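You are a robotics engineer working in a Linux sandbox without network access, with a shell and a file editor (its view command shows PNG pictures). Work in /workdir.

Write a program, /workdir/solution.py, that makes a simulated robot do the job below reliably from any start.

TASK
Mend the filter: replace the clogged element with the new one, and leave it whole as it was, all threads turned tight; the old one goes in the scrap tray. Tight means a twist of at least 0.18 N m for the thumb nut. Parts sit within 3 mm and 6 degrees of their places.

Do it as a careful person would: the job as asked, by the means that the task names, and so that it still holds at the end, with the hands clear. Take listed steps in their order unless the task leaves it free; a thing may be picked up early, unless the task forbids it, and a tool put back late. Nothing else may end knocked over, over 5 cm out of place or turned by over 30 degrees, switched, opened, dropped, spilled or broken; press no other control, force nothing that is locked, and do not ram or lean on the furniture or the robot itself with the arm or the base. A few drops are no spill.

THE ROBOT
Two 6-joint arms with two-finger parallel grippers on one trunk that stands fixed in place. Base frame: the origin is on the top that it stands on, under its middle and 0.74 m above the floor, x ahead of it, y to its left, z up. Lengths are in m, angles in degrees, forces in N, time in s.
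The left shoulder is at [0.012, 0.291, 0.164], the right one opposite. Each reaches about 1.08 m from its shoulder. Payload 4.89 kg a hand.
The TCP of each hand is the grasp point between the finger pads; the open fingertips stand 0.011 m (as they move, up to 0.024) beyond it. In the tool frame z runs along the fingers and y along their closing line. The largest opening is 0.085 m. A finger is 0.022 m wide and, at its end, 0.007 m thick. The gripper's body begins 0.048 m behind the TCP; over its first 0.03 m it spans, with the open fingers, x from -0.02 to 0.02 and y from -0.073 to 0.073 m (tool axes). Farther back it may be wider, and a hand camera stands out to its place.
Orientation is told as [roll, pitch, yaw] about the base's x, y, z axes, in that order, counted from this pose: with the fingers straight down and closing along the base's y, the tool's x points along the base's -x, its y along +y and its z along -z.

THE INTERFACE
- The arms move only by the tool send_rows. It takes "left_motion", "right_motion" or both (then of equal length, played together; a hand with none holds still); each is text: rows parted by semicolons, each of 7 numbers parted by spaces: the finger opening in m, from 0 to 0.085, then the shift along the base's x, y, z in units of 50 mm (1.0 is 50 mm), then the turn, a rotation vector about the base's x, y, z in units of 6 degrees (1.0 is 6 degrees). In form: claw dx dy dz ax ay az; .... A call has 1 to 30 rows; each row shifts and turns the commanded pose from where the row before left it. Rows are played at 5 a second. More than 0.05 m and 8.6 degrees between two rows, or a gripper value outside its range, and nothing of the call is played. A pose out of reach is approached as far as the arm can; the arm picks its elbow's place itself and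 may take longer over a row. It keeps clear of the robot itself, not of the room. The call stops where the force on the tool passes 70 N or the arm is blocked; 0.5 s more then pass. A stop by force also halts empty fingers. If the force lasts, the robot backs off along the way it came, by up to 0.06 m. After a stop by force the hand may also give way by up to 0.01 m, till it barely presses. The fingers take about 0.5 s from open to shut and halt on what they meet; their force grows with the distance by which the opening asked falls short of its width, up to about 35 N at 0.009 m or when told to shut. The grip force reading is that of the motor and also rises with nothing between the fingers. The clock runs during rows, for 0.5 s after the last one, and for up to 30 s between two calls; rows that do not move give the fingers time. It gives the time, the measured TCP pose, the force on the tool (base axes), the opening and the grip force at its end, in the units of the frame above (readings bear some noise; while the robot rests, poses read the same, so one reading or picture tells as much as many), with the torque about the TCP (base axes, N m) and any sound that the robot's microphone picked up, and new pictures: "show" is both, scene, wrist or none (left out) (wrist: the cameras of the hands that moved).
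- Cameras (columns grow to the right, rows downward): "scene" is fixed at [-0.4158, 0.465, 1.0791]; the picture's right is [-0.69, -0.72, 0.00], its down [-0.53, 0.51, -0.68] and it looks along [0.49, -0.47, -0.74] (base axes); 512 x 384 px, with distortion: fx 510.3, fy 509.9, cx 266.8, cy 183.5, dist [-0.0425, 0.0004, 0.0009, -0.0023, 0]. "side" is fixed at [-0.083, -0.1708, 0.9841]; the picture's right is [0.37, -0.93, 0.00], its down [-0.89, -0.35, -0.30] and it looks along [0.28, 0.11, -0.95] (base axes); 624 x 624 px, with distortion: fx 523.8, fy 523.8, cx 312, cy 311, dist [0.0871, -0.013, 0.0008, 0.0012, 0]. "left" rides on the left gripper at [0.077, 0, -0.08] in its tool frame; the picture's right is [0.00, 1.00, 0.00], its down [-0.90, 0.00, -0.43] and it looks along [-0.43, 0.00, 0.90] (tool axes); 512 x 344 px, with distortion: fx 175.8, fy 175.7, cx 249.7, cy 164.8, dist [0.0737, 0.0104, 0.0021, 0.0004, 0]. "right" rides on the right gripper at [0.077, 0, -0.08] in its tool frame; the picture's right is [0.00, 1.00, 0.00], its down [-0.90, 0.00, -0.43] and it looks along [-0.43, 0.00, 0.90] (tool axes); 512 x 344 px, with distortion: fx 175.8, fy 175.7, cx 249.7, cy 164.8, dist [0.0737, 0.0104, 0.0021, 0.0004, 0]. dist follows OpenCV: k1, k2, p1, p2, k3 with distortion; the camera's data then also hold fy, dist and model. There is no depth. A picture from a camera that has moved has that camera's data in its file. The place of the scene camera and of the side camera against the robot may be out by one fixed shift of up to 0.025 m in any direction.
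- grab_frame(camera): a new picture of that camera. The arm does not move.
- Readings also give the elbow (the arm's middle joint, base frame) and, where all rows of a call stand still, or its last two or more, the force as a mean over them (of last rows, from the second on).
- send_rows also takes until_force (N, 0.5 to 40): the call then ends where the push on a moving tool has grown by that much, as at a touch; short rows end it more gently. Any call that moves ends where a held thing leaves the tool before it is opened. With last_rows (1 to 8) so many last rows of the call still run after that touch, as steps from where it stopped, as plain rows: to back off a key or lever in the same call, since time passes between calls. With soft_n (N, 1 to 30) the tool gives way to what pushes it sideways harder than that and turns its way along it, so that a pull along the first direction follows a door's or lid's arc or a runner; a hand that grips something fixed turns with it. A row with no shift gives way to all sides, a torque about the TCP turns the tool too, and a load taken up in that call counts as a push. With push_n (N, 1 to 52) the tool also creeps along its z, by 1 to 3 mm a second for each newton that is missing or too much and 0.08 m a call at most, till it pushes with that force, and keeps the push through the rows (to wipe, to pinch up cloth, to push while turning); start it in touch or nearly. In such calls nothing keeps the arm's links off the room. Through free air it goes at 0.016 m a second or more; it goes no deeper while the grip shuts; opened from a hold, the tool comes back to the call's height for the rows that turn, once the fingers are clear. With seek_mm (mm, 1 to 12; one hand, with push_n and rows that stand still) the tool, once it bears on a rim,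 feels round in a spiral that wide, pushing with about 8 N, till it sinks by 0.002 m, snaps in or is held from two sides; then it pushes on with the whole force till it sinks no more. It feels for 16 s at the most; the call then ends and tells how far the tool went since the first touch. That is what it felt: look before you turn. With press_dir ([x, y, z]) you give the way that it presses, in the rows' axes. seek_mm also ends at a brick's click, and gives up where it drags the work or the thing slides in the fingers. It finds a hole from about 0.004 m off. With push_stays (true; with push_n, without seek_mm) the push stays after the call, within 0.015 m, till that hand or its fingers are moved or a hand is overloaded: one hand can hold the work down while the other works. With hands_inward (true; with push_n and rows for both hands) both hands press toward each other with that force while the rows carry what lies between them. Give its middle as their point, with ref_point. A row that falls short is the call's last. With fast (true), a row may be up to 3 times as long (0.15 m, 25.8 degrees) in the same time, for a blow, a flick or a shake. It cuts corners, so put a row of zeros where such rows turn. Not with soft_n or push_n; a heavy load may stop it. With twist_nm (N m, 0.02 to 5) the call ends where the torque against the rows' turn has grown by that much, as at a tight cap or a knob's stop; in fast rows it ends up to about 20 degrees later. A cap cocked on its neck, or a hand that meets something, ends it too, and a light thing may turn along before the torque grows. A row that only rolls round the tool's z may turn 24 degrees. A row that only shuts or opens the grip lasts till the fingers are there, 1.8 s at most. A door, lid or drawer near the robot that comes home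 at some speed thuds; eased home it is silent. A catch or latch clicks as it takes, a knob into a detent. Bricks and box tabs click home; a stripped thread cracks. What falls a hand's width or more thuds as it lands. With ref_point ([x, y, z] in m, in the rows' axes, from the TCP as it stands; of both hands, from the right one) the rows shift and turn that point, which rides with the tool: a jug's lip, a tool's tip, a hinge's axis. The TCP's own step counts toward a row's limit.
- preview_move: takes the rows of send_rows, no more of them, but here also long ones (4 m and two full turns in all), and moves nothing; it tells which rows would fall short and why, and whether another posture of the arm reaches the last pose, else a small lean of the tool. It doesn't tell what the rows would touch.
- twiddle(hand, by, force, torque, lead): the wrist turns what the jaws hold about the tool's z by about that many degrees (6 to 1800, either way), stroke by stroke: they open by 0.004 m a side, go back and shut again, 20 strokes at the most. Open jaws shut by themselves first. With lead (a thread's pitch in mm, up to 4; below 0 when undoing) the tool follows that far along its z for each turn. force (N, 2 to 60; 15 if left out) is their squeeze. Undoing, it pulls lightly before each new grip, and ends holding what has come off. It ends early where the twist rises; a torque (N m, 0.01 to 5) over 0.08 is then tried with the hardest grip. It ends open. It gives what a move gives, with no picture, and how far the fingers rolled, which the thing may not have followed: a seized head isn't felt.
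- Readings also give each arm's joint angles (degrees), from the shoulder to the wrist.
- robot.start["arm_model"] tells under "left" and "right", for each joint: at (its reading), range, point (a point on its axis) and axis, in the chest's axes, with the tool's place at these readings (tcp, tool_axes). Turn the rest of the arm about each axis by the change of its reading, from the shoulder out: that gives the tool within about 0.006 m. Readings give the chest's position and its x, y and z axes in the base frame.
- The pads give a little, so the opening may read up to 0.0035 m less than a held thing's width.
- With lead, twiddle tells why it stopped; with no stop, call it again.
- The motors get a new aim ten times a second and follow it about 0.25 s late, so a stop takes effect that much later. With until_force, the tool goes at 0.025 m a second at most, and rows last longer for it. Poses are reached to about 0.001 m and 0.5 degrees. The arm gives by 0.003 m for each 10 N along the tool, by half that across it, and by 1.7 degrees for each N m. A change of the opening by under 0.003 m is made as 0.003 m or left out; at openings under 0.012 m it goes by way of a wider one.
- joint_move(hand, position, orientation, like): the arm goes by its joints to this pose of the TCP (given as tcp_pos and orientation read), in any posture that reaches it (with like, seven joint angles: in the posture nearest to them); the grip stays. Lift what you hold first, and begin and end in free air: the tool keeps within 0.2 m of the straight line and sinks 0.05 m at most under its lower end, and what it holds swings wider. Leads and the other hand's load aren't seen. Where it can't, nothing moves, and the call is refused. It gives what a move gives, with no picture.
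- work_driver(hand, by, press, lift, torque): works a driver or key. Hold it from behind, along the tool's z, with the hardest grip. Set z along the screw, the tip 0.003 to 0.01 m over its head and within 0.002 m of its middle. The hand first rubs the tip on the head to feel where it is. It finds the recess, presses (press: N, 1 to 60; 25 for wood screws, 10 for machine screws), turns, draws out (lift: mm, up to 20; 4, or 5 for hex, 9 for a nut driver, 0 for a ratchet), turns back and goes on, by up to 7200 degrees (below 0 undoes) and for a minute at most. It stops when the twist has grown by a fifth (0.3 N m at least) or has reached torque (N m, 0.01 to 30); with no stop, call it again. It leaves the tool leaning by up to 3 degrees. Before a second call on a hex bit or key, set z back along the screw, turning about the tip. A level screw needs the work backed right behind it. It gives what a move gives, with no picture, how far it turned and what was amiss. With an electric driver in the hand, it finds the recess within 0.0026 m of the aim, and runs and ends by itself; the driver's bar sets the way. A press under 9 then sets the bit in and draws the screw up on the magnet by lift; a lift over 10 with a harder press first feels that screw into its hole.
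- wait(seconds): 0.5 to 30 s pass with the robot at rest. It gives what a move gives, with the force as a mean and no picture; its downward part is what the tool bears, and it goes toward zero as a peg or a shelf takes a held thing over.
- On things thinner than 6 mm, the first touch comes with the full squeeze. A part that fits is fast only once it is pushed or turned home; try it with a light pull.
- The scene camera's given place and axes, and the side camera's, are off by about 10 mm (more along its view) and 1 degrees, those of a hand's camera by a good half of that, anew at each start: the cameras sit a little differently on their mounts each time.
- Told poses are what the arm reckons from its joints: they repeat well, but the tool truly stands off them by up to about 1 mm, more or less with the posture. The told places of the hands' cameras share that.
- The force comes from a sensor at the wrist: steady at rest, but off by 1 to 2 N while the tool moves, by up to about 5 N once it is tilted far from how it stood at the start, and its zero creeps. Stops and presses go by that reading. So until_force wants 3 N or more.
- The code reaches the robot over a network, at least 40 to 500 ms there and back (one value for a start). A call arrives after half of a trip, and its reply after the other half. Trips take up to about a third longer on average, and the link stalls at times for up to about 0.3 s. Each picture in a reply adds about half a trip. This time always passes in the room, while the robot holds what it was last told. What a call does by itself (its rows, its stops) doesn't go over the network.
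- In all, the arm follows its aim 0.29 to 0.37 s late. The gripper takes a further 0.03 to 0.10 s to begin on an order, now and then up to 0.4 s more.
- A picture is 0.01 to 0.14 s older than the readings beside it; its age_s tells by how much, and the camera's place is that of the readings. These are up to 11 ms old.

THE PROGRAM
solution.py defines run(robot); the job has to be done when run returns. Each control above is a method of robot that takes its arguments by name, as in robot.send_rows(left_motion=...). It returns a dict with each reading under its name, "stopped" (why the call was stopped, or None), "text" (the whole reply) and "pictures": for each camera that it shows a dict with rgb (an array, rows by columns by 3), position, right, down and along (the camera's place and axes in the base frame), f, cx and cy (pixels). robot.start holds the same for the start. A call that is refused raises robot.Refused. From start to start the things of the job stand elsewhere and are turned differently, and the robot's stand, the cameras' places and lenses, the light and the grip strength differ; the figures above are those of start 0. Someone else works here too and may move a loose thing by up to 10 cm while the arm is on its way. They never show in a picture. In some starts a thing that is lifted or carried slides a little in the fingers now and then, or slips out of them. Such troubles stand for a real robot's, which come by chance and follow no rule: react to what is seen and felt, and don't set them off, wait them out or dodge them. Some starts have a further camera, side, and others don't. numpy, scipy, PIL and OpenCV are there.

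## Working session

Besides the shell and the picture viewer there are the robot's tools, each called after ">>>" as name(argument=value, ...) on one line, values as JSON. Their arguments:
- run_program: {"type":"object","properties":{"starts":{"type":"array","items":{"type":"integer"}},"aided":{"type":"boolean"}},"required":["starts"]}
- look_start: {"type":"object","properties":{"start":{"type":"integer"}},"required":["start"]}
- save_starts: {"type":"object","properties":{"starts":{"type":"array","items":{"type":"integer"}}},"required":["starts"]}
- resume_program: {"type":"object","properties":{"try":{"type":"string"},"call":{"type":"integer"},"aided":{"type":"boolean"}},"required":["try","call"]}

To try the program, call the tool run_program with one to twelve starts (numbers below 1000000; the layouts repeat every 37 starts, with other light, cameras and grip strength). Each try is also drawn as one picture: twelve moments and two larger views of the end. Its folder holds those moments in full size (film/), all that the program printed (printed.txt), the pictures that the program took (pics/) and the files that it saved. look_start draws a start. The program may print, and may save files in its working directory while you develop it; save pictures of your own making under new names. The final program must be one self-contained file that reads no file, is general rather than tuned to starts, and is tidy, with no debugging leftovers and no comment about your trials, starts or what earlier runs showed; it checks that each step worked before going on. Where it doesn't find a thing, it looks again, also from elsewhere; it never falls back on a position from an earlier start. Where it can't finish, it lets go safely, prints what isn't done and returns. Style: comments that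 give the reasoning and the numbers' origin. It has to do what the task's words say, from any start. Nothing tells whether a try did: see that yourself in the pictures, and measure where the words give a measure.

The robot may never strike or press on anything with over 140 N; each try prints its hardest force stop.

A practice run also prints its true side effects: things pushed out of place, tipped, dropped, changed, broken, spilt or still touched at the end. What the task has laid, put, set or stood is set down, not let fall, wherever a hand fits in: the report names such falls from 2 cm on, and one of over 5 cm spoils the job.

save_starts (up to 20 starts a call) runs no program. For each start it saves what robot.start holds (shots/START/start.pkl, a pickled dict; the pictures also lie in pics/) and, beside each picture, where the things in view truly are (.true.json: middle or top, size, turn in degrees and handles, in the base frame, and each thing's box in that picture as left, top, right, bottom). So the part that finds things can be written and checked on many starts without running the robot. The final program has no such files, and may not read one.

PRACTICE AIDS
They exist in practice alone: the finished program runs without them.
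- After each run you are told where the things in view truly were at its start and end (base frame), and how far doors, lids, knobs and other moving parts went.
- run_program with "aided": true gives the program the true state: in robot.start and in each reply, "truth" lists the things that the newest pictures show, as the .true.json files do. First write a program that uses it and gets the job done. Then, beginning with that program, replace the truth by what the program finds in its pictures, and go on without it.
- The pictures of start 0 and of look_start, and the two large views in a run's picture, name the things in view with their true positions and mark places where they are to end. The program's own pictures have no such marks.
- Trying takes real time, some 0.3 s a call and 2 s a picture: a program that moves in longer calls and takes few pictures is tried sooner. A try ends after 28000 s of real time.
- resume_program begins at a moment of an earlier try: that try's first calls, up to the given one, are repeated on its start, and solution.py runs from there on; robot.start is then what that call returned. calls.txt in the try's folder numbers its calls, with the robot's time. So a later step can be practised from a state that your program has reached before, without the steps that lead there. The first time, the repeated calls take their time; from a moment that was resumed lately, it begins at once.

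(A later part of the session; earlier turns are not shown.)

View /workdir/v/scene0.png

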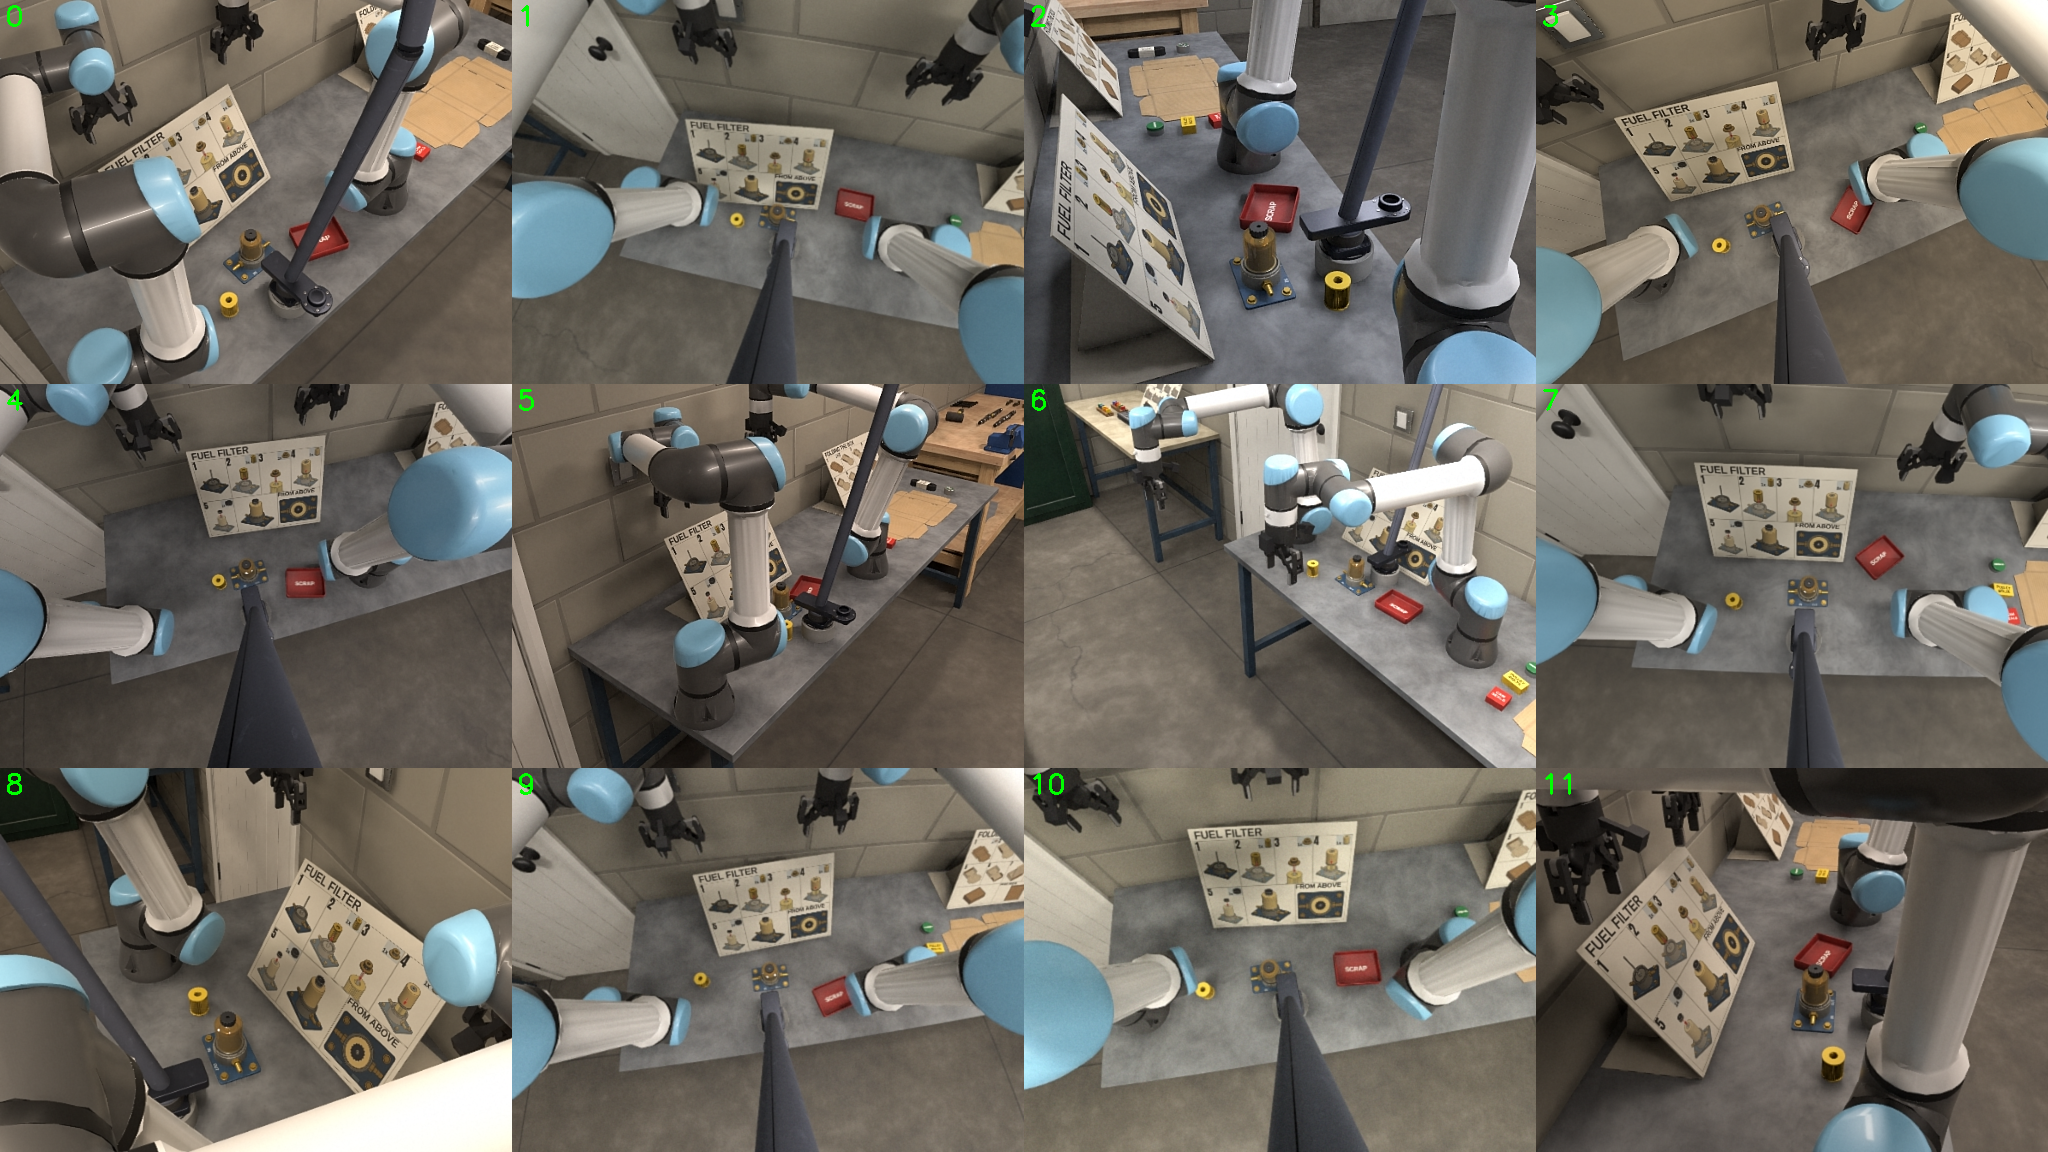

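View /workdir/v/side0.png

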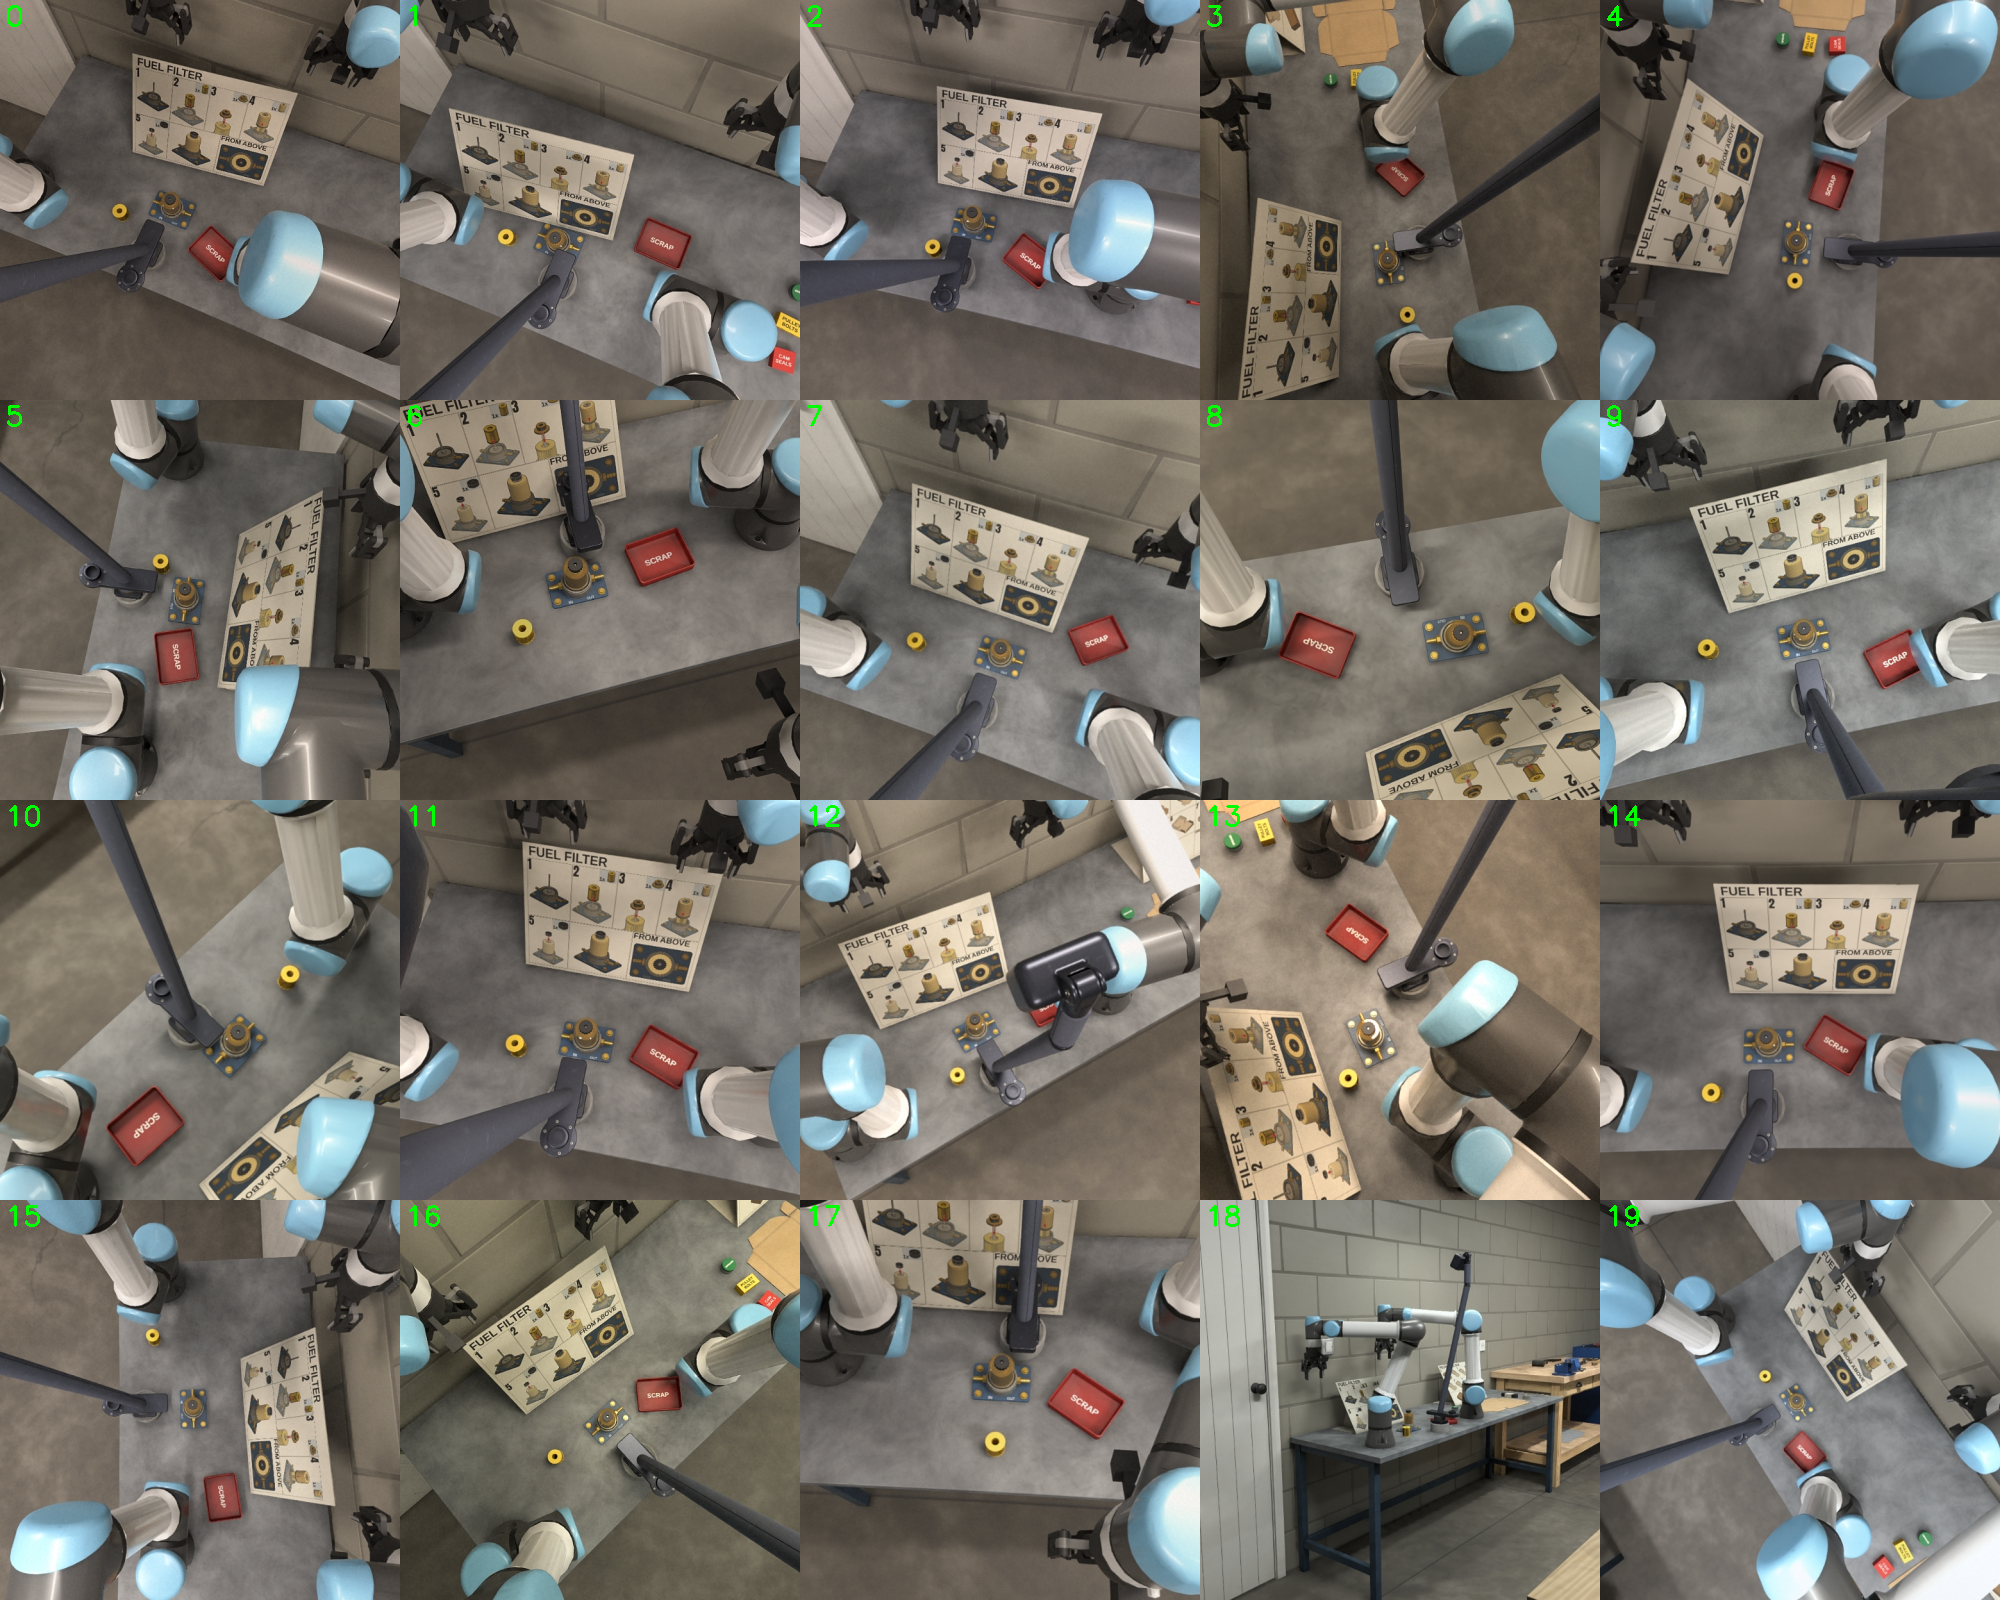

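View /workdir/v/side1.png

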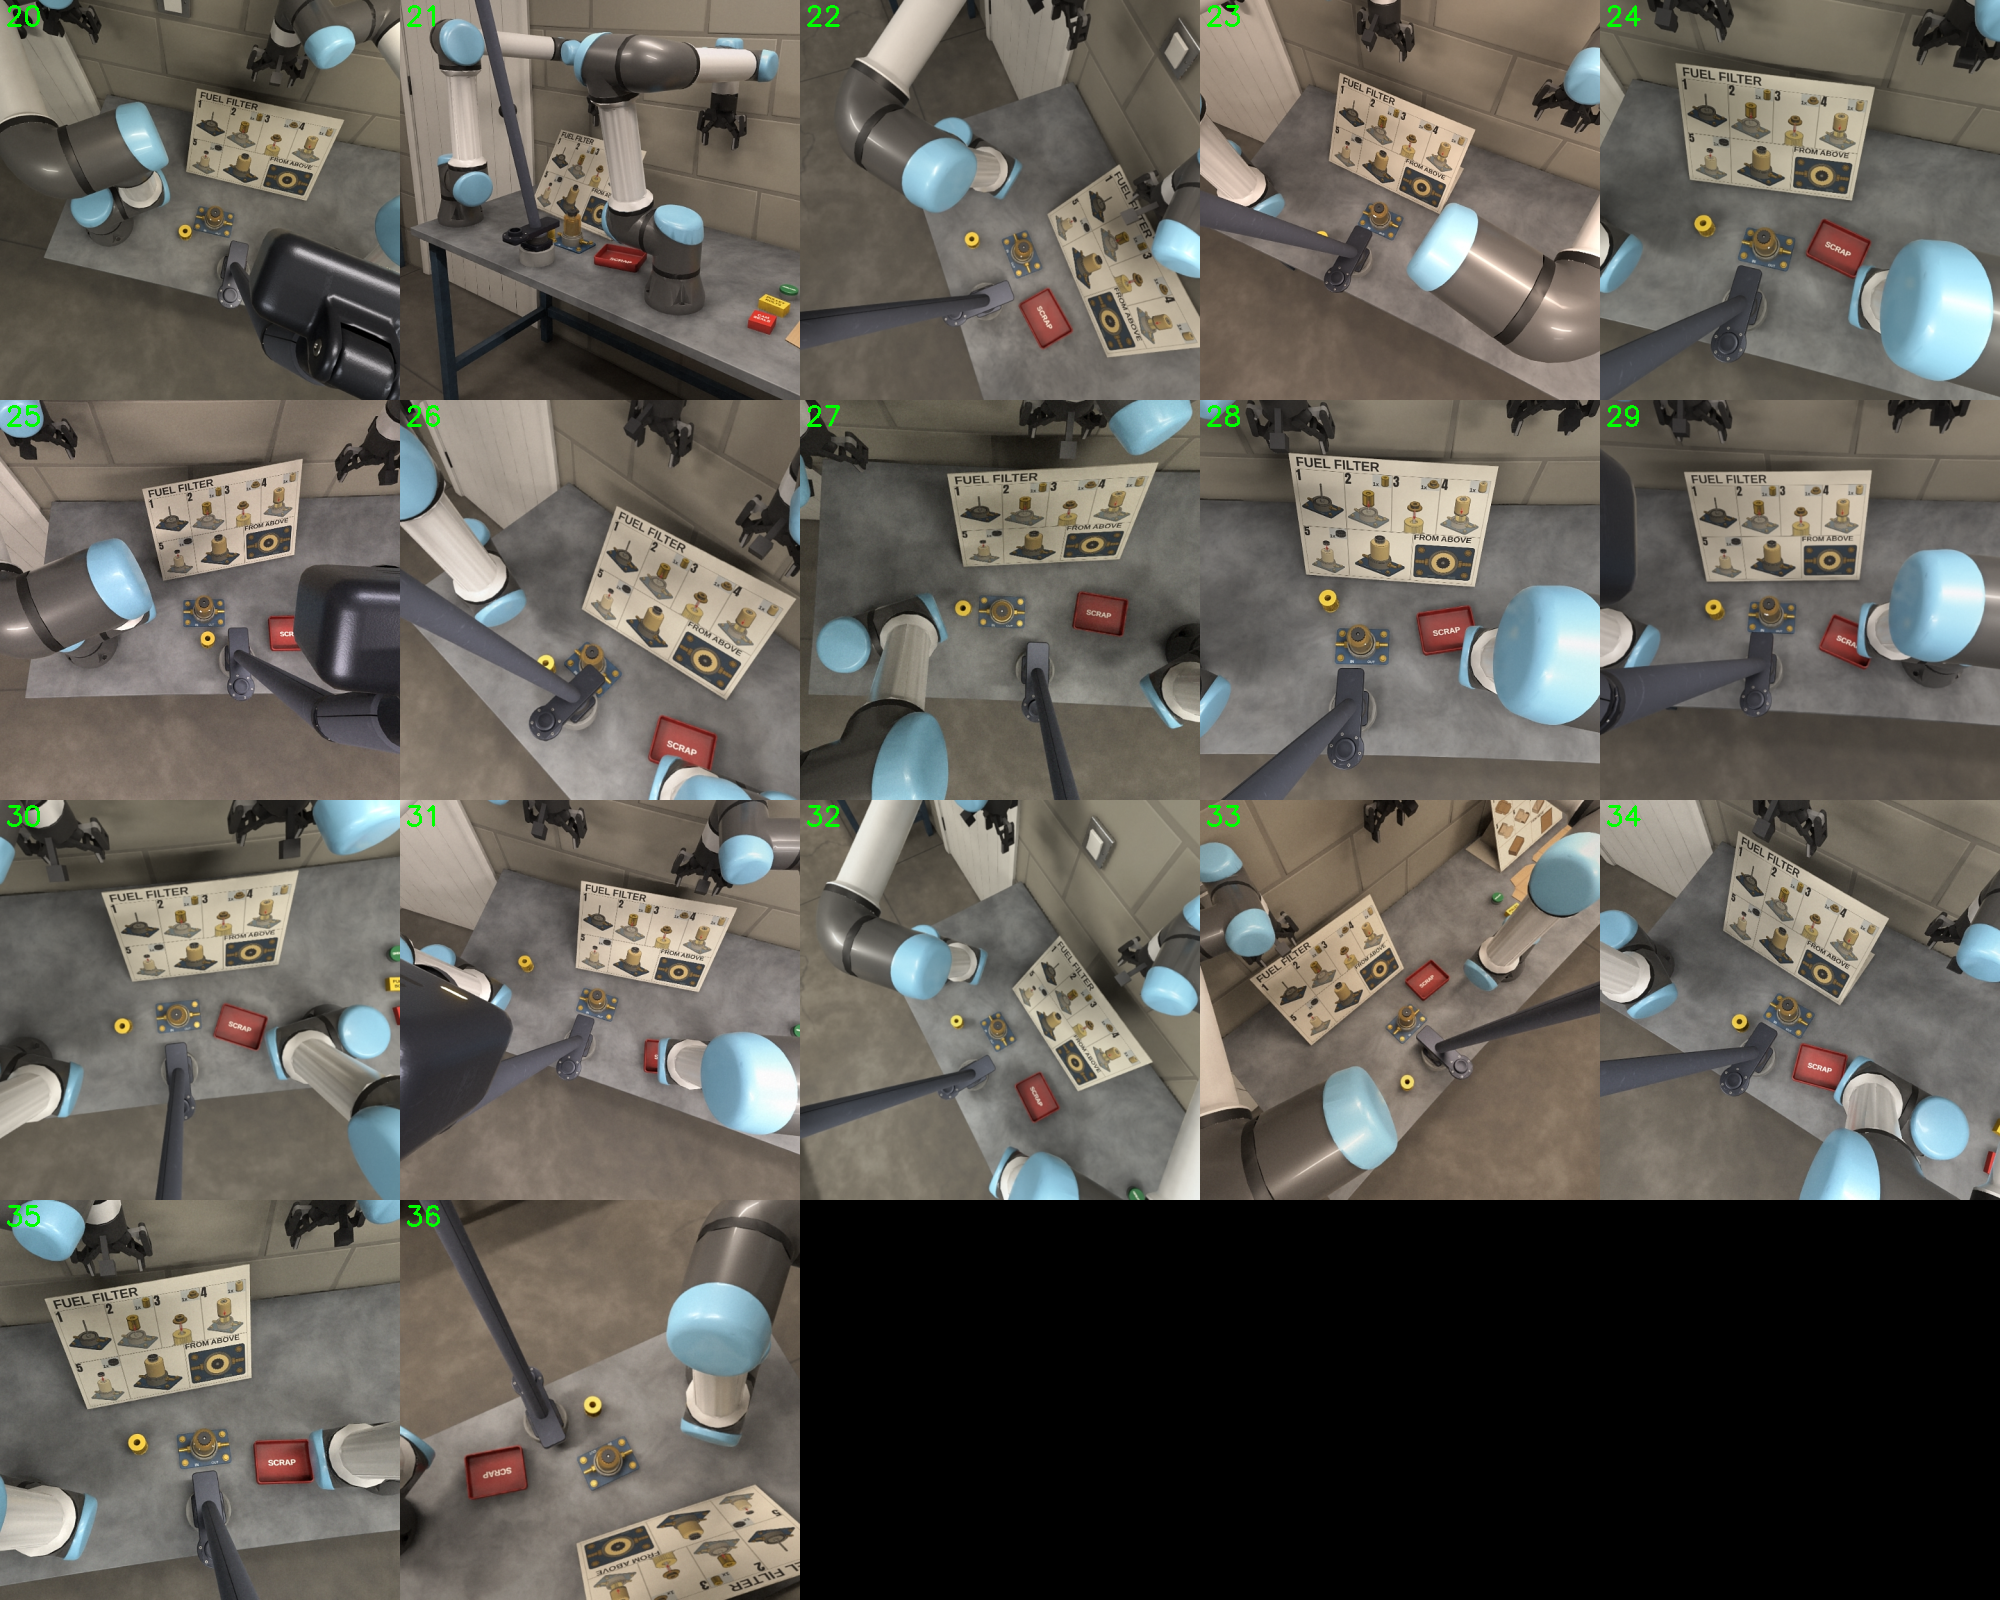

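>>> look_start(start=1)

```text
t: 0.0
left_tcp_pos: [0.386, 0.2764, 0.3664]
left_orientation: [0.0, 0.0, 0.0]
left_wrist_force: [0.0, 0.0, 0.0]
left_torque: [0.0, 0.0, 0.0]
left_opening: 0.0853
left_gripper_force: 0.1
left_joint angles: [1.7, -21.9, 0.0, 104.5, 82.6, 90.0, 1.7]
left_elbow: [-0.0991, 0.418, 0.558]
right_tcp_pos: [0.3834, -0.2822, 0.3667]
right_orientation: [0.0, 0.0, 0.0]
right_wrist_force: [0.0, 0.0, 0.0]
right_torque: [0.0, 0.0, 0.0]
right_opening: 0.0853
right_gripper_force: 0.0
right_joint angles: [0.7, -22.6, 0.0, 104.9, 82.3, 90.0, 0.7]
right_elbow: [-0.1031, -0.4152, 0.556]
chest position: [-0.0, 0.0, 0.164]
chest axes: [[1.0, 0.0, 0.0], [0.0, 1.0, 0.0], [0.0, 0.0, 1.0]]
head pan, tilt: [10.8, 68.0]
pictures: runs/003_start1/pics/000_scene.png, runs/003_start1/pics/000_right.png, runs/003_start1/pics/000_left.png, runs/003_start1/pics/000_side.png
```

```bash
cd /workdir; python3 -c "
import pickle,cv2,numpy as np
d=pickle.load(open('shots/1/start.pkl','rb'))
im=d['pictures']['side']['rgb'][:,:,::-1]
cv2.imwrite('v/a.png',cv2.resize(im[150:520,50:480],None,fx=2.5,fy=2.5,interpolation=cv2.INTER_CUBIC))
"; cat shots/6/pics/000_side.true.json; cat shots/6/pics/000_scene.true.json
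```

```text
{"time_s": 0.0, "things": [{"name": "new element", "centre": [0.188, -0.173, 0.024], "size": [0.04, 0.04, 0.048], "yaw": -34.0, "tilt": 0, "foot_top_z": [0.0, 0.048], "box": [175, 342, 210, 381]}, {"name": "spring seat", "centre": [0.105, -0.04, 0.086], "size": [0.03, 0.03, 0.012], "yaw": 90.0, "tilt": 0, "foot_top_z": [0.08, 0.092], "box": [262, 262, 285, 276]}, {"name": "filter bowl", "centre": [0.105, -0.04, 0.064], "size": [0.053, 0.053, 0.064], "yaw": 90.0, "tilt": 0, "foot_top_z": [0.032, 0.097], "box": [254, 244, 295, 298]}, {"name": "thumb nut", "centre": [0.105, -0.04, 0.104], "size": [0.03, 0.03, 0.015], "yaw": 90.0, "tilt": 0, "foot_top_z": [0.096, 0.111], "box": [261, 245, 285, 270]}, {"name": "clogged element", "centre": [0.105, -0.04, 0.056], "size": [0.04, 0.04, 0.048], "yaw": 90.0, "tilt": 0, "foot_top_z": [0.032, 0.08], "box": [259, 257, 289, 294]}, {"name": "scrap tray", "top": [0.09, 0.153, 0.004], "size": [0.118, 0.088], "yaw": 97.0}]}{"time_s": 0.0, "things": [{"name": "new element", "centre": [0.188, -0.173, 0.024], "size": [0.04, 0.04, 0.048], "yaw": -34.0, "tilt": 0, "foot_top_z": [0.0, 0.048], "box": [283, 176, 294, 193]}, {"name": "spring seat", "centre": [0.105, -0.04, 0.086], "size": [0.03, 0.03, 0.012], "yaw": 90.0, "tilt": 0, "foot_top_z": [0.08, 0.092], "box": [328, 178, 337, 183]}, {"name": "filter bowl", "centre": [0.105, -0.04, 0.064], "size": [0.053, 0.053, 0.064], "yaw": 90.0, "tilt": 0, "foot_top_z": [0.032, 0.097], "box": [323, 174, 341, 196]}, {"name": "thumb nut", "centre": [0.105, -0.04, 0.104], "size": [0.03, 0.03, 0.015], "yaw": 90.0, "tilt": 0, "foot_top_z": [0.096, 0.111], "box": [329, 171, 338, 178]}, {"name": "clogged element", "centre": [0.105, -0.04, 0.056], "size": [0.04, 0.04, 0.048], "yaw": 90.0, "tilt": 0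, "foot_top_z": [0.032, 0.08], "box": [326, 178, 338, 195]}, {"name": "scrap tray", "top": [0.09, 0.153, 0.004], "size": [0.118, 0.088], "yaw": 97.0}]}
```

View /workdir/v/a.png

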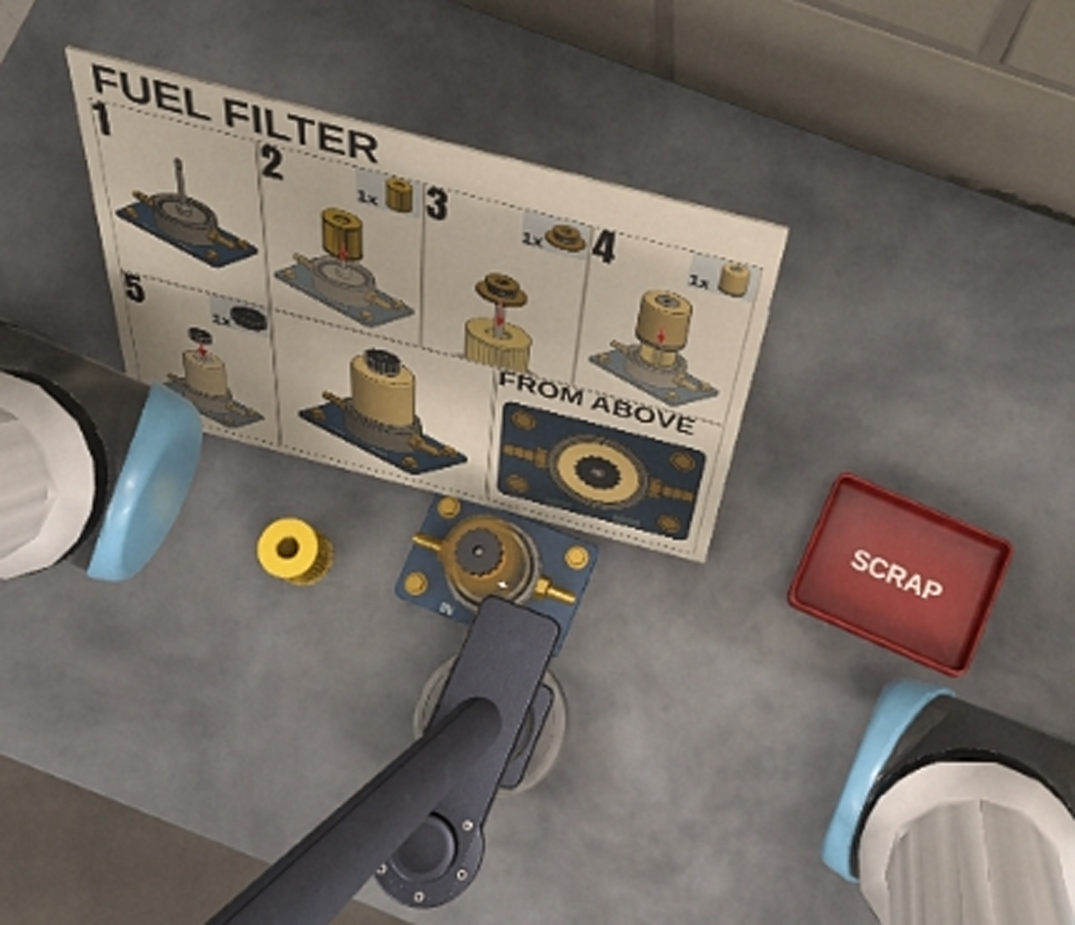

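```bash
cd /workdir; cat > lib0.py <<'E'
import numpy as np, pickle, os
from scipy.spatial.transform import Rotation as Rot
R0=np.diag([-1.,1,-1])
def Rof(o): return Rot.from_euler('xyz',o,degrees=True).as_matrix()@R0
class Arm:
    def __init__(s,robot,h,rd=None):
        s.r=robot; s.h=h; rd=rd or robot.start
        s.p=np.array(rd[h+'_tcp_pos']); s.o=np.array(rd[h+'_orientation'],float); s.g=0.085; s.rd=rd
    def rows(s,p,o,g,step=0.03,astep=8):
        p=np.array(p,float); o=np.array(o,float)
        n=int(max(1,np.ceil(np.linalg.norm(p-s.p)/step),np.ceil(np.abs(o-s.o).max()/astep)))
        out=[]
        for i in range(n):
            a=s.o+(o-s.o)*i/n; b=s.o+(o-s.o)*(i+1)/n
            rv=Rot.from_matrix(Rof(b)@Rof(a).T).as_rotvec(degrees=True)/6
            d=(p-s.p)/n/0.05
            out.append(' '.join('%.5f'%v for v in [g,*d,*rv]))
        return out
    def go(s,p=None,o=None,g=None,step=0.03,astep=8,hold=0,**kw):
        p=s.p if p is None else p; o=s.o if o is None else o; g=s.g if g is None else g
        rows=s.rows(p,o,g,step,astep)+['%.5f 0 0 0 0 0 0'%g]*hold
        for i in range(0,len(rows),30):
            rd=s.r.send_rows(**{s.h+'_motion':';'.join(rows[i:i+30])},**kw)
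            if rd['stopped']: break
        s.rd=rd; s.g=g
        s.p=np.array(p,float); s.o=np.array(o,float)
        if rd['stopped']:
            s.p=np.array(rd[s.h+'_tcp_pos'])
        s.say(rd); return rd
    def say(s,rd):
        h=s.h
        print('t',rd['t'],h,rd[h+'_tcp_pos'],rd[h+'_orientation'],'F',rd[h+'_wrist_force'],'T',rd[h+'_torque'],'op',rd[h+'_opening'],rd[h+'_gripper_force'],'q',rd[h+'_joint angles'],'stop',rd['stopped'], extra(rd))
    def prev(s,p,o):
        return s.r.preview_move(**{s.h+'_motion':';'.join(s.rows(p,o,s.g,0.1,20))})
def extra(rd):
    known=('t:','left_','right_','chest','head pan','pictures')
    return [l for l in rd['text'].split('\n') if not l.startswith(known)]
E
cat > solution.py <<'E'
import os,sys,pickle
sys.path.insert(0,'/workdir')
from lib0 import *
def run(robot):
    print(os.getcwd(), [a for a in dir(robot) if not a.startswith('_')])
    A=Arm(robot,'left')
    F=np.array([0.145,-0.01])
    r=A.prev([*F,0.33],[0,0,-90]); print(r.keys()); print(r['text'])
    r=A.prev([0.0,0.0,0.2],[0,0,-90]); print(r['text'])
    r=A.prev([0.08,0.25,0.03],[0,0,-90]); print(r['text'])
    r=A.prev([0.35,-0.27,0.33],[0,0,-90]); print(r['text'])
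    A.go([0.25,0.1,0.33],[0,0,-90])
    shots=[]
    for z,y in ((0.3,-90),(0.2,-90),(0.14,-90),(0.14,-135),(0.14,-180),(0.2,-180),(0.2,-225)):
        rd=A.go([*F,z],[0,0,y],show='wrist',hold=1); shots.append(rd)
    print(rd['text']); print(rd.keys())
    pickle.dump(shots,open('shots.pkl','wb'))
E
```

```text
(no output)
```

>>> run_program(starts=[0], aided=true)

```text
start 0: the program ran to its end; ended at 16 s after 12 calls; force stops 0; side effects: none; picture: runs/004_start0/film.png
truly, at the start (base frame, m): new element middle [0.076, 0.121, 0.024], turned -176.0 degrees; spring seat middle [0.145, -0.01, 0.086], turned -90.0 degrees; filter bowl middle [0.145, -0.01, 0.064], turned -90.0 degrees; thumb nut middle [0.145, -0.01, 0.104], turned -90.0 degrees; clogged element middle [0.145, -0.01, 0.056], turned -90.0 degrees; scrap tray top [0.07, -0.176, 0.004], turned -112.0 degrees; filter leaflet middle [0.389, -0.018, 0.133], turned -84.0 degrees
truly, at the end (base frame, m): new element middle [0.076, 0.121, 0.024], turned -176.0 degrees; spring seat middle [0.145, -0.01, 0.086], turned -90.0 degrees; filter bowl middle [0.145, -0.01, 0.064], turned -90.0 degrees; thumb nut middle [0.145, -0.01, 0.104], turned -90.0 degrees; clogged element middle [0.145, -0.01, 0.056], turned -90.0 degrees; scrap tray top [0.07, -0.176, 0.004], turned -112.0 degrees; filter leaflet middle [0.389, -0.018, 0.133], turned -84.0 degrees; scrap tray middle [0.07, -0.176, 0.013], turned -112.0 degrees
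 -6.4, 0.0, 118.0, 111.7, 90.0, -28.9] stop None ["left joints allow a turn about the tool's z of: [140.0, -200.0]"]
t 8.3 left [0.1452, -0.0105, 0.1404] [0.1, -0.1, -89.9] F [0.3, 0.0, 0.5] T [0.01, 0.04, 0.01] op 0.0852 0.0 q [61.0, -2.1, 0.0, 123.9, 121.9, 90.0, -28.9] stop None ["left joints allow a turn about the tool's z of: [140.0, -200.0]"]
t 10.3 left [0.1453, -0.0105, 0.1402] [0.0, -0.1, -135.1] F [0.3, -0.5, 0.6] T [0.09, 0.03, 0.02] op 0.0852 0.0 q [61.0, -2.1, 0.0, 123.9, 121.9, 89.9, -74.1] stop None ["left joints allow a turn about the tool's z of: [100.0, -250.0]"]
t 12.4 left [0.1454, -0.0107, 0.1408] [0.0, -0.1, 179.9] F [0.1, -0.4, 0.2] T [0.08, 0.01, 0.0] op 0.0852 0.1 q [61.0, -2.1, 0.0, 123.7, 121.5, 89.9, -119.1] stop None ["left joints allow a turn about the tool's z of: [50.0, -290.0]"]
t 13.7 left [0.1452, -0.0104, 0.2006] [0.0, -0.1, -180.0] F [0.2, -0.1, -0.5] T [0.02, 0.01, -0.01] op 0.0852 0.1 q [61.0, -6.3, 0.0, 117.8, 111.4, 89.9, -119.0] stop None ["left joints allow a turn about the tool's z of: [50.0, -290.0]"]
t 15.8 left [0.1452, -0.0106, 0.2005] [-0.1, -0.2, 134.9] F [-0.1, -0.5, -0.1] T [0.06, -0.04, 0.02] op 0.0852 0.0 q [61.0, -6.2, 0.0, 117.7, 111.3, 90.0, -164.1] stop None ["left joints allow a turn about the tool's z of: [10.0, -340.0]"]
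t: 15.8
left_tcp_pos: [0.1452, -0.0106, 0.2005]
left_orientation: [-0.1, -0.2, 134.9]
left_wrist_force: [-0.1, -0.5, -0.1]
left_torque: [0.06, -0.04, 0.02]
left_opening: 0.0852
left_gripper_force: 0.0
left_joint angles: [61.0, -6.2, 0.0, 117.7, 111.3, 90.0, -164.1]
left_elbow: [0.032, 0.4572, 0.5872]
right_tcp_pos: [0.4899, -0.2735, 0.3248]
right_orientation: [0.0, 0.0, 0.0]
right_wrist_force: [-0.3, 0.1, -0.1]
right_torque: [-0.02, -0.04, 0.0]
right_opening: 0.0852
right_gripper_force: 0.0
right_joint angles: [1.7, -7.8, 0.0, 100.5, 92.7, 90.0, 1.7]
right_elbow: [0.002, -0.415, 0.5851]
left joints allow a turn about the tool's z of: [10.0, -340.0]
chest position: [-0.0001, 0.0001, 0.1639]
chest axes: [[1.0, 0.0, 0.0], [0.0, 1.0, 0.0], [0.0, 0.0, 1.0]]
dict_keys(['stopped', 'text', 't', 'left_tcp_pos', 'left_orientation', 'left_wrist_force', 'left_torque', 'left_opening', 'left_gripper_force', 'left_joint angles', 'left_elbow', 'right_tcp_pos', 'right_orientation', 'right_wrist_force', 'right_torque', 'right_opening', 'right_gripper_force', 'right_joint angles', 'right_elbow', "left joints allow a turn about the tool's z of", 'chest position', 'chest axes', 'truth', 'pictures'])
```

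```bash
cd /workdir; ls runs/004_start0 runs/004_start0/pics; head -c 3500 runs/004_start0/printed.txt; cat runs/004_start0/calls.txt | cut -c1-200
```

```text
runs/004_start0:
calls.txt
film
film.png
pics
printed.txt
shots.pkl
solution.py

runs/004_start0/pics:
000_left.json
000_left.png
000_right.json
000_right.png
000_scene.json
000_scene.png
000_side.json
000_side.png
006_left.json
006_left.png
008_left.json
008_left.png
009_left.json
009_left.png
010_left.json
010_left.png
012_left.json
012_left.png
013_left.json
013_left.png
014_left.json
014_left.png
/workdir/runs/004_start0 ['Refused', 'start']
dict_keys(['stopped', 'text', 'every row is in reach', 'truth', 'pictures'])
every row is in reach
left hand would fall short: row 5 (row 5: the arm would meet the robot's body; short by 0.06 m and 11.0 degrees; no clear posture reaches the last pose from here)
left hand would fall short: row 5 (row 5: the arm would meet the robot's body; short by 0.068 m and 13.0 degrees; no clear posture reaches the last pose from here; it does with the tool turned by [21.0, 21.0, 0.0] degrees about the base axes)
left hand would fall short: row 5 (row 5: the arm would meet the other arm; short by 0.077 m and 17.0 degrees; no clear posture reaches the last pose from here; it does with the tool turned by [0.0, -30.0, 0.0] degrees about the base axes)
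t 3.3 left [0.25, 0.0992, 0.3304] [0.2, -0.1, -90.1] F [0.3, -0.4, 0.2] T [0.07, 0.05, 0.0] op 0.0852 0.1 q [38.3, -19.9, 0.0, 108.7, 88.9, 90.1, -51.8] stop None ["left joints allow a turn about the tool's z of: [120.0, -220.0]"]
t 5.3 left [0.1454, -0.0101, 0.3006] [0.1, 0.0, -89.9] F [0.3, -0.3, 0.0] T [0.05, 0.03, 0.01] op 0.0852 0.1 q [61.0, -9.8, 0.0, 105.8, 96.0, 90.1, -28.9] stop None ["left joints allow a turn about the tool's z of: [140.0, -200.0]"]
t 7.0 left [0.1449, -0.0101, 0.2002] [0.1, -0.1, -89.9] F [0.5, 0.0, 0.6] T [0.0, 0.07, 0.04] op 0.0852 0.1 q [61.0, -6.4, 0.0, 118.0, 111.7, 90.0, -28.9] stop None ["left joints allow a turn about the tool's z of: [140.0, -200.0]"]
t 8.3 left [0.1452, -0.0105, 0.1404] [0.1, -0.1, -89.9] F [0.3, 0.0, 0.5] T [0.01, 0.04, 0.01] op 0.0852 0.0 q [61.0, -2.1, 0.0, 123.9, 121.9, 90.0, -28.9] stop None ["left joints allow a turn about the tool's z of: [140.0, -200.0]"]
t 10.3 left [0.1453, -0.0105, 0.1402] [0.0, -0.1, -135.1] F [0.3, -0.5, 0.6] T [0.09, 0.03, 0.02] op 0.0852 0.0 q [61.0, -2.1, 0.0, 123.9, 121.9, 89.9, -74.1] stop None ["left joints allow a turn about the tool's z of: [100.0, -250.0]"]
t 12.4 left [0.1454, -0.0107, 0.1408] [0.0, -0.1, 179.9] F [0.1, -0.4, 0.2] T [0.08, 0.01, 0.0] op 0.0852 0.1 q [61.0, -2.1, 0.0, 123.7, 121.5, 89.9, -119.1] stop None ["left joints allow a turn about the tool's z of: [50.0, -290.0]"]
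t 13.7 left [0.1452, -0.0104, 0.2006] [0.0, -0.1, -180.0] F [0.2, -0.1, -0.5] T [0.02, 0.01, -0.01] op 0.0852 0.1 q [61.0, -6.3, 0.0, 117.8, 111.4, 89.9, -119.0] stop None ["left joints allow a turn about the tool's z of: [50.0, -290.0]"]
t 15.8 left [0.1452, -0.0106, 0.2005] [-0.1, -0.2, 134.9] F [-0.1, -0.5, -0.1] T [0.06, -0.04, 0.02] op 0.0852 0.0 q [61.0, -6.2, 0.0, 117.7, 111.3, 90.0, -164.1] stop None ["left joints allow a turn about the tool's z of: [10.0, -340.0]"]
t: 15.8
left_tcp_pos: [0.1452, -0.0106, 0.2005]
left_orientation: [-0.1, -0.2, 134.9]
left_wrist_force: [-0.1, -0.5, -0.1]
left_torque: [0.06, -0.04, 0.02]
left_opening: 0.0852
left_gripper_force: 0.0
left_joint angles: [61.0, -6.2, 0.0, 117.7, 111.3, 90.0, -164.1]
left_elbow: [0.032, 0.4572, 0.5872]
right_tcp_pos: [0.4899, -0.2735, 0.3248]
right_orientation: [0.0, 0.0, 0.0]
right_wrist_force: [-0.3, 0.1, -0.1]
right_torque: [-0.02, -0.04, 0.0]
right_opening: 0.0852
right_gripper_force: 0.0
right_joint angles: [1.7, -7.8, 0.0, 100.5, 92.7, 90.0, 1.7]
right_elbow: [0.002, -0.415, 0.5851]
left joints allow a turn about the tool's z of: [10.0, -340.0]
chest position: [-0.0001, 0.0001, 0.1639]
chest axes: [[1.0, 0.0, 0.0], [0.0, 1.0, 0.0], [0.0, 0.0, 1.0]]
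dict_keys(['stopped', 'text', 't', 'left_tcp_pos', 'left_orienta1 0.1 s preview_move
2 0.1 s preview_move
3 0.2 s preview_move
4 0.2 s preview_move
5 3.3 s send_rows
6 5.3 s send_rows
7 7.0 s send_rows
8 8.3 s send_rows
9 10.3 s send_rows
10 12.4 s send_rows
11 13.7 s send_rows
12 15.8 s send_rows
```

View /workdir/runs/004_start0/film.png

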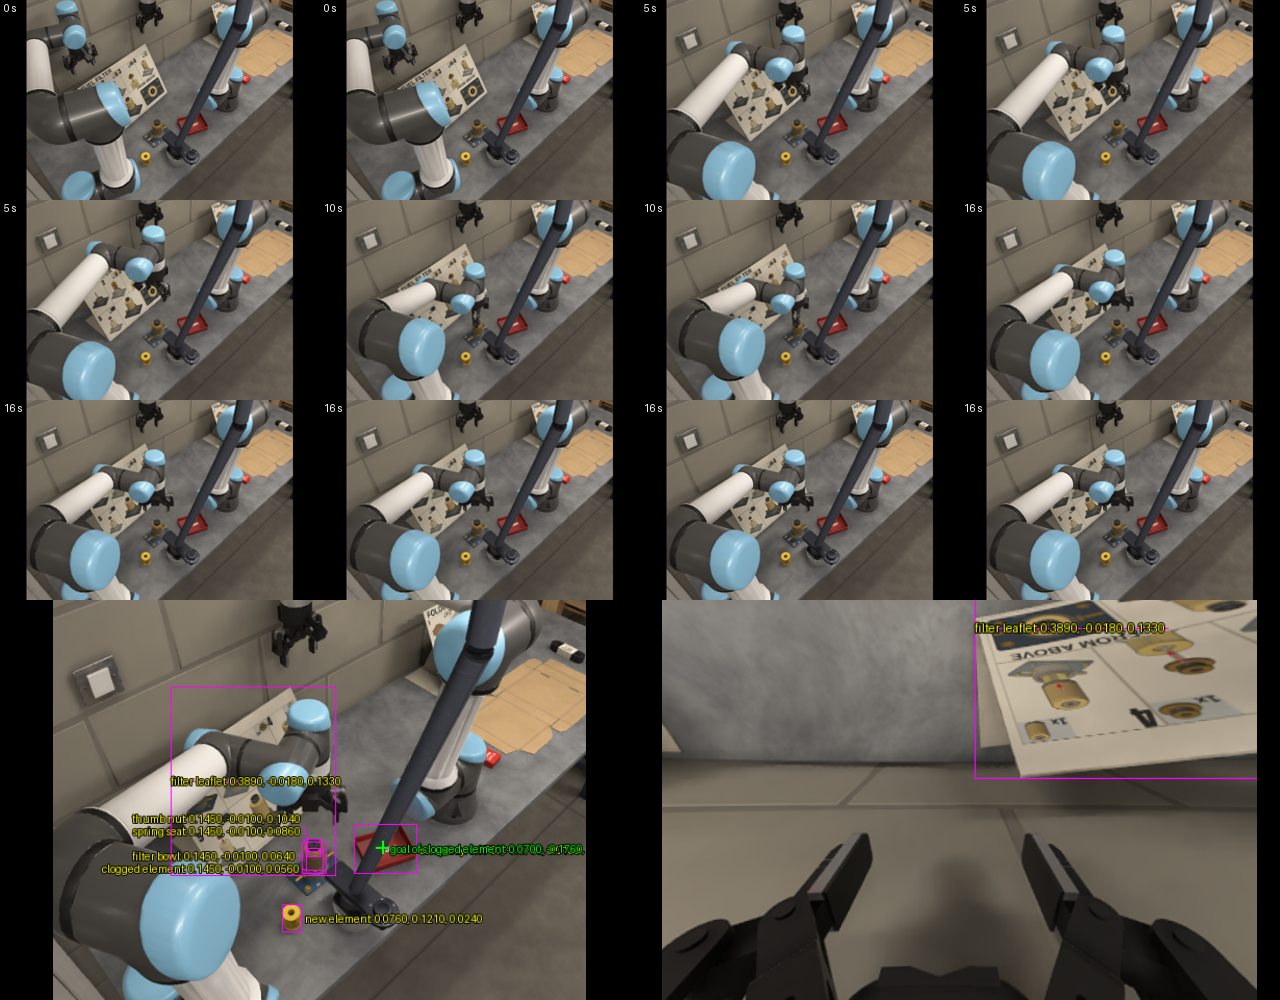

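```bash
cd /workdir; cat > mont.py <<'E'
import sys,cv2,numpy as np,os
# usage: mont.py out cols scale [crop x0,y0,x1,y1|-] files...
out,cols,sc,crop=sys.argv[1],int(sys.argv[2]),float(sys.argv[3]),sys.argv[4]
ims=[]
for f in sys.argv[5:]:
    im=cv2.imread(f)
    if crop!='-':
        x0,y0,x1,y1=map(int,crop.split(',')); im=im[y0:y1,x0:x1]
    im=cv2.resize(im,None,fx=sc,fy=sc,interpolation=cv2.INTER_CUBIC if sc>1 else cv2.INTER_AREA)
    cv2.putText(im,os.path.basename(f)[:-4],(3,14),0,0.5,(0,255,0),1); ims.append(im)
h=max(i.shape[0] for i in ims); w=max(i.shape[1] for i in ims)
ims=[cv2.copyMakeBorder(i,0,h-i.shape[0],0,w-i.shape[1],cv2.BORDER_CONSTANT) for i in ims]
while len(ims)%cols: ims.append(ims[0]*0)
cv2.imwrite(out,np.vstack([np.hstack(ims[i:i+cols]) for i in range(0,len(ims),cols)]))
E
cd runs/004_start0/pics; python3 /workdir/mont.py /workdir/v/a.png 2 1.6 - 006_left.png 008_left.png 009_left.png 012_left.png; cat 009_left.json
```

```text
{"position": [0.1445, 0.0663, 0.2202], "right": [1.0, 0.0009, 0.0011], "down": [0.0004, -0.9025, 0.4307], "along": [0.0014, -0.4307, -0.9025], "f": 175.8, "cx": 249.7, "cy": 164.8, "fy": 175.7, "dist": [0.0737, 0.0104, 0.0021, 0.0004, 0], "model": "radial", "age_s": 0.025}
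```

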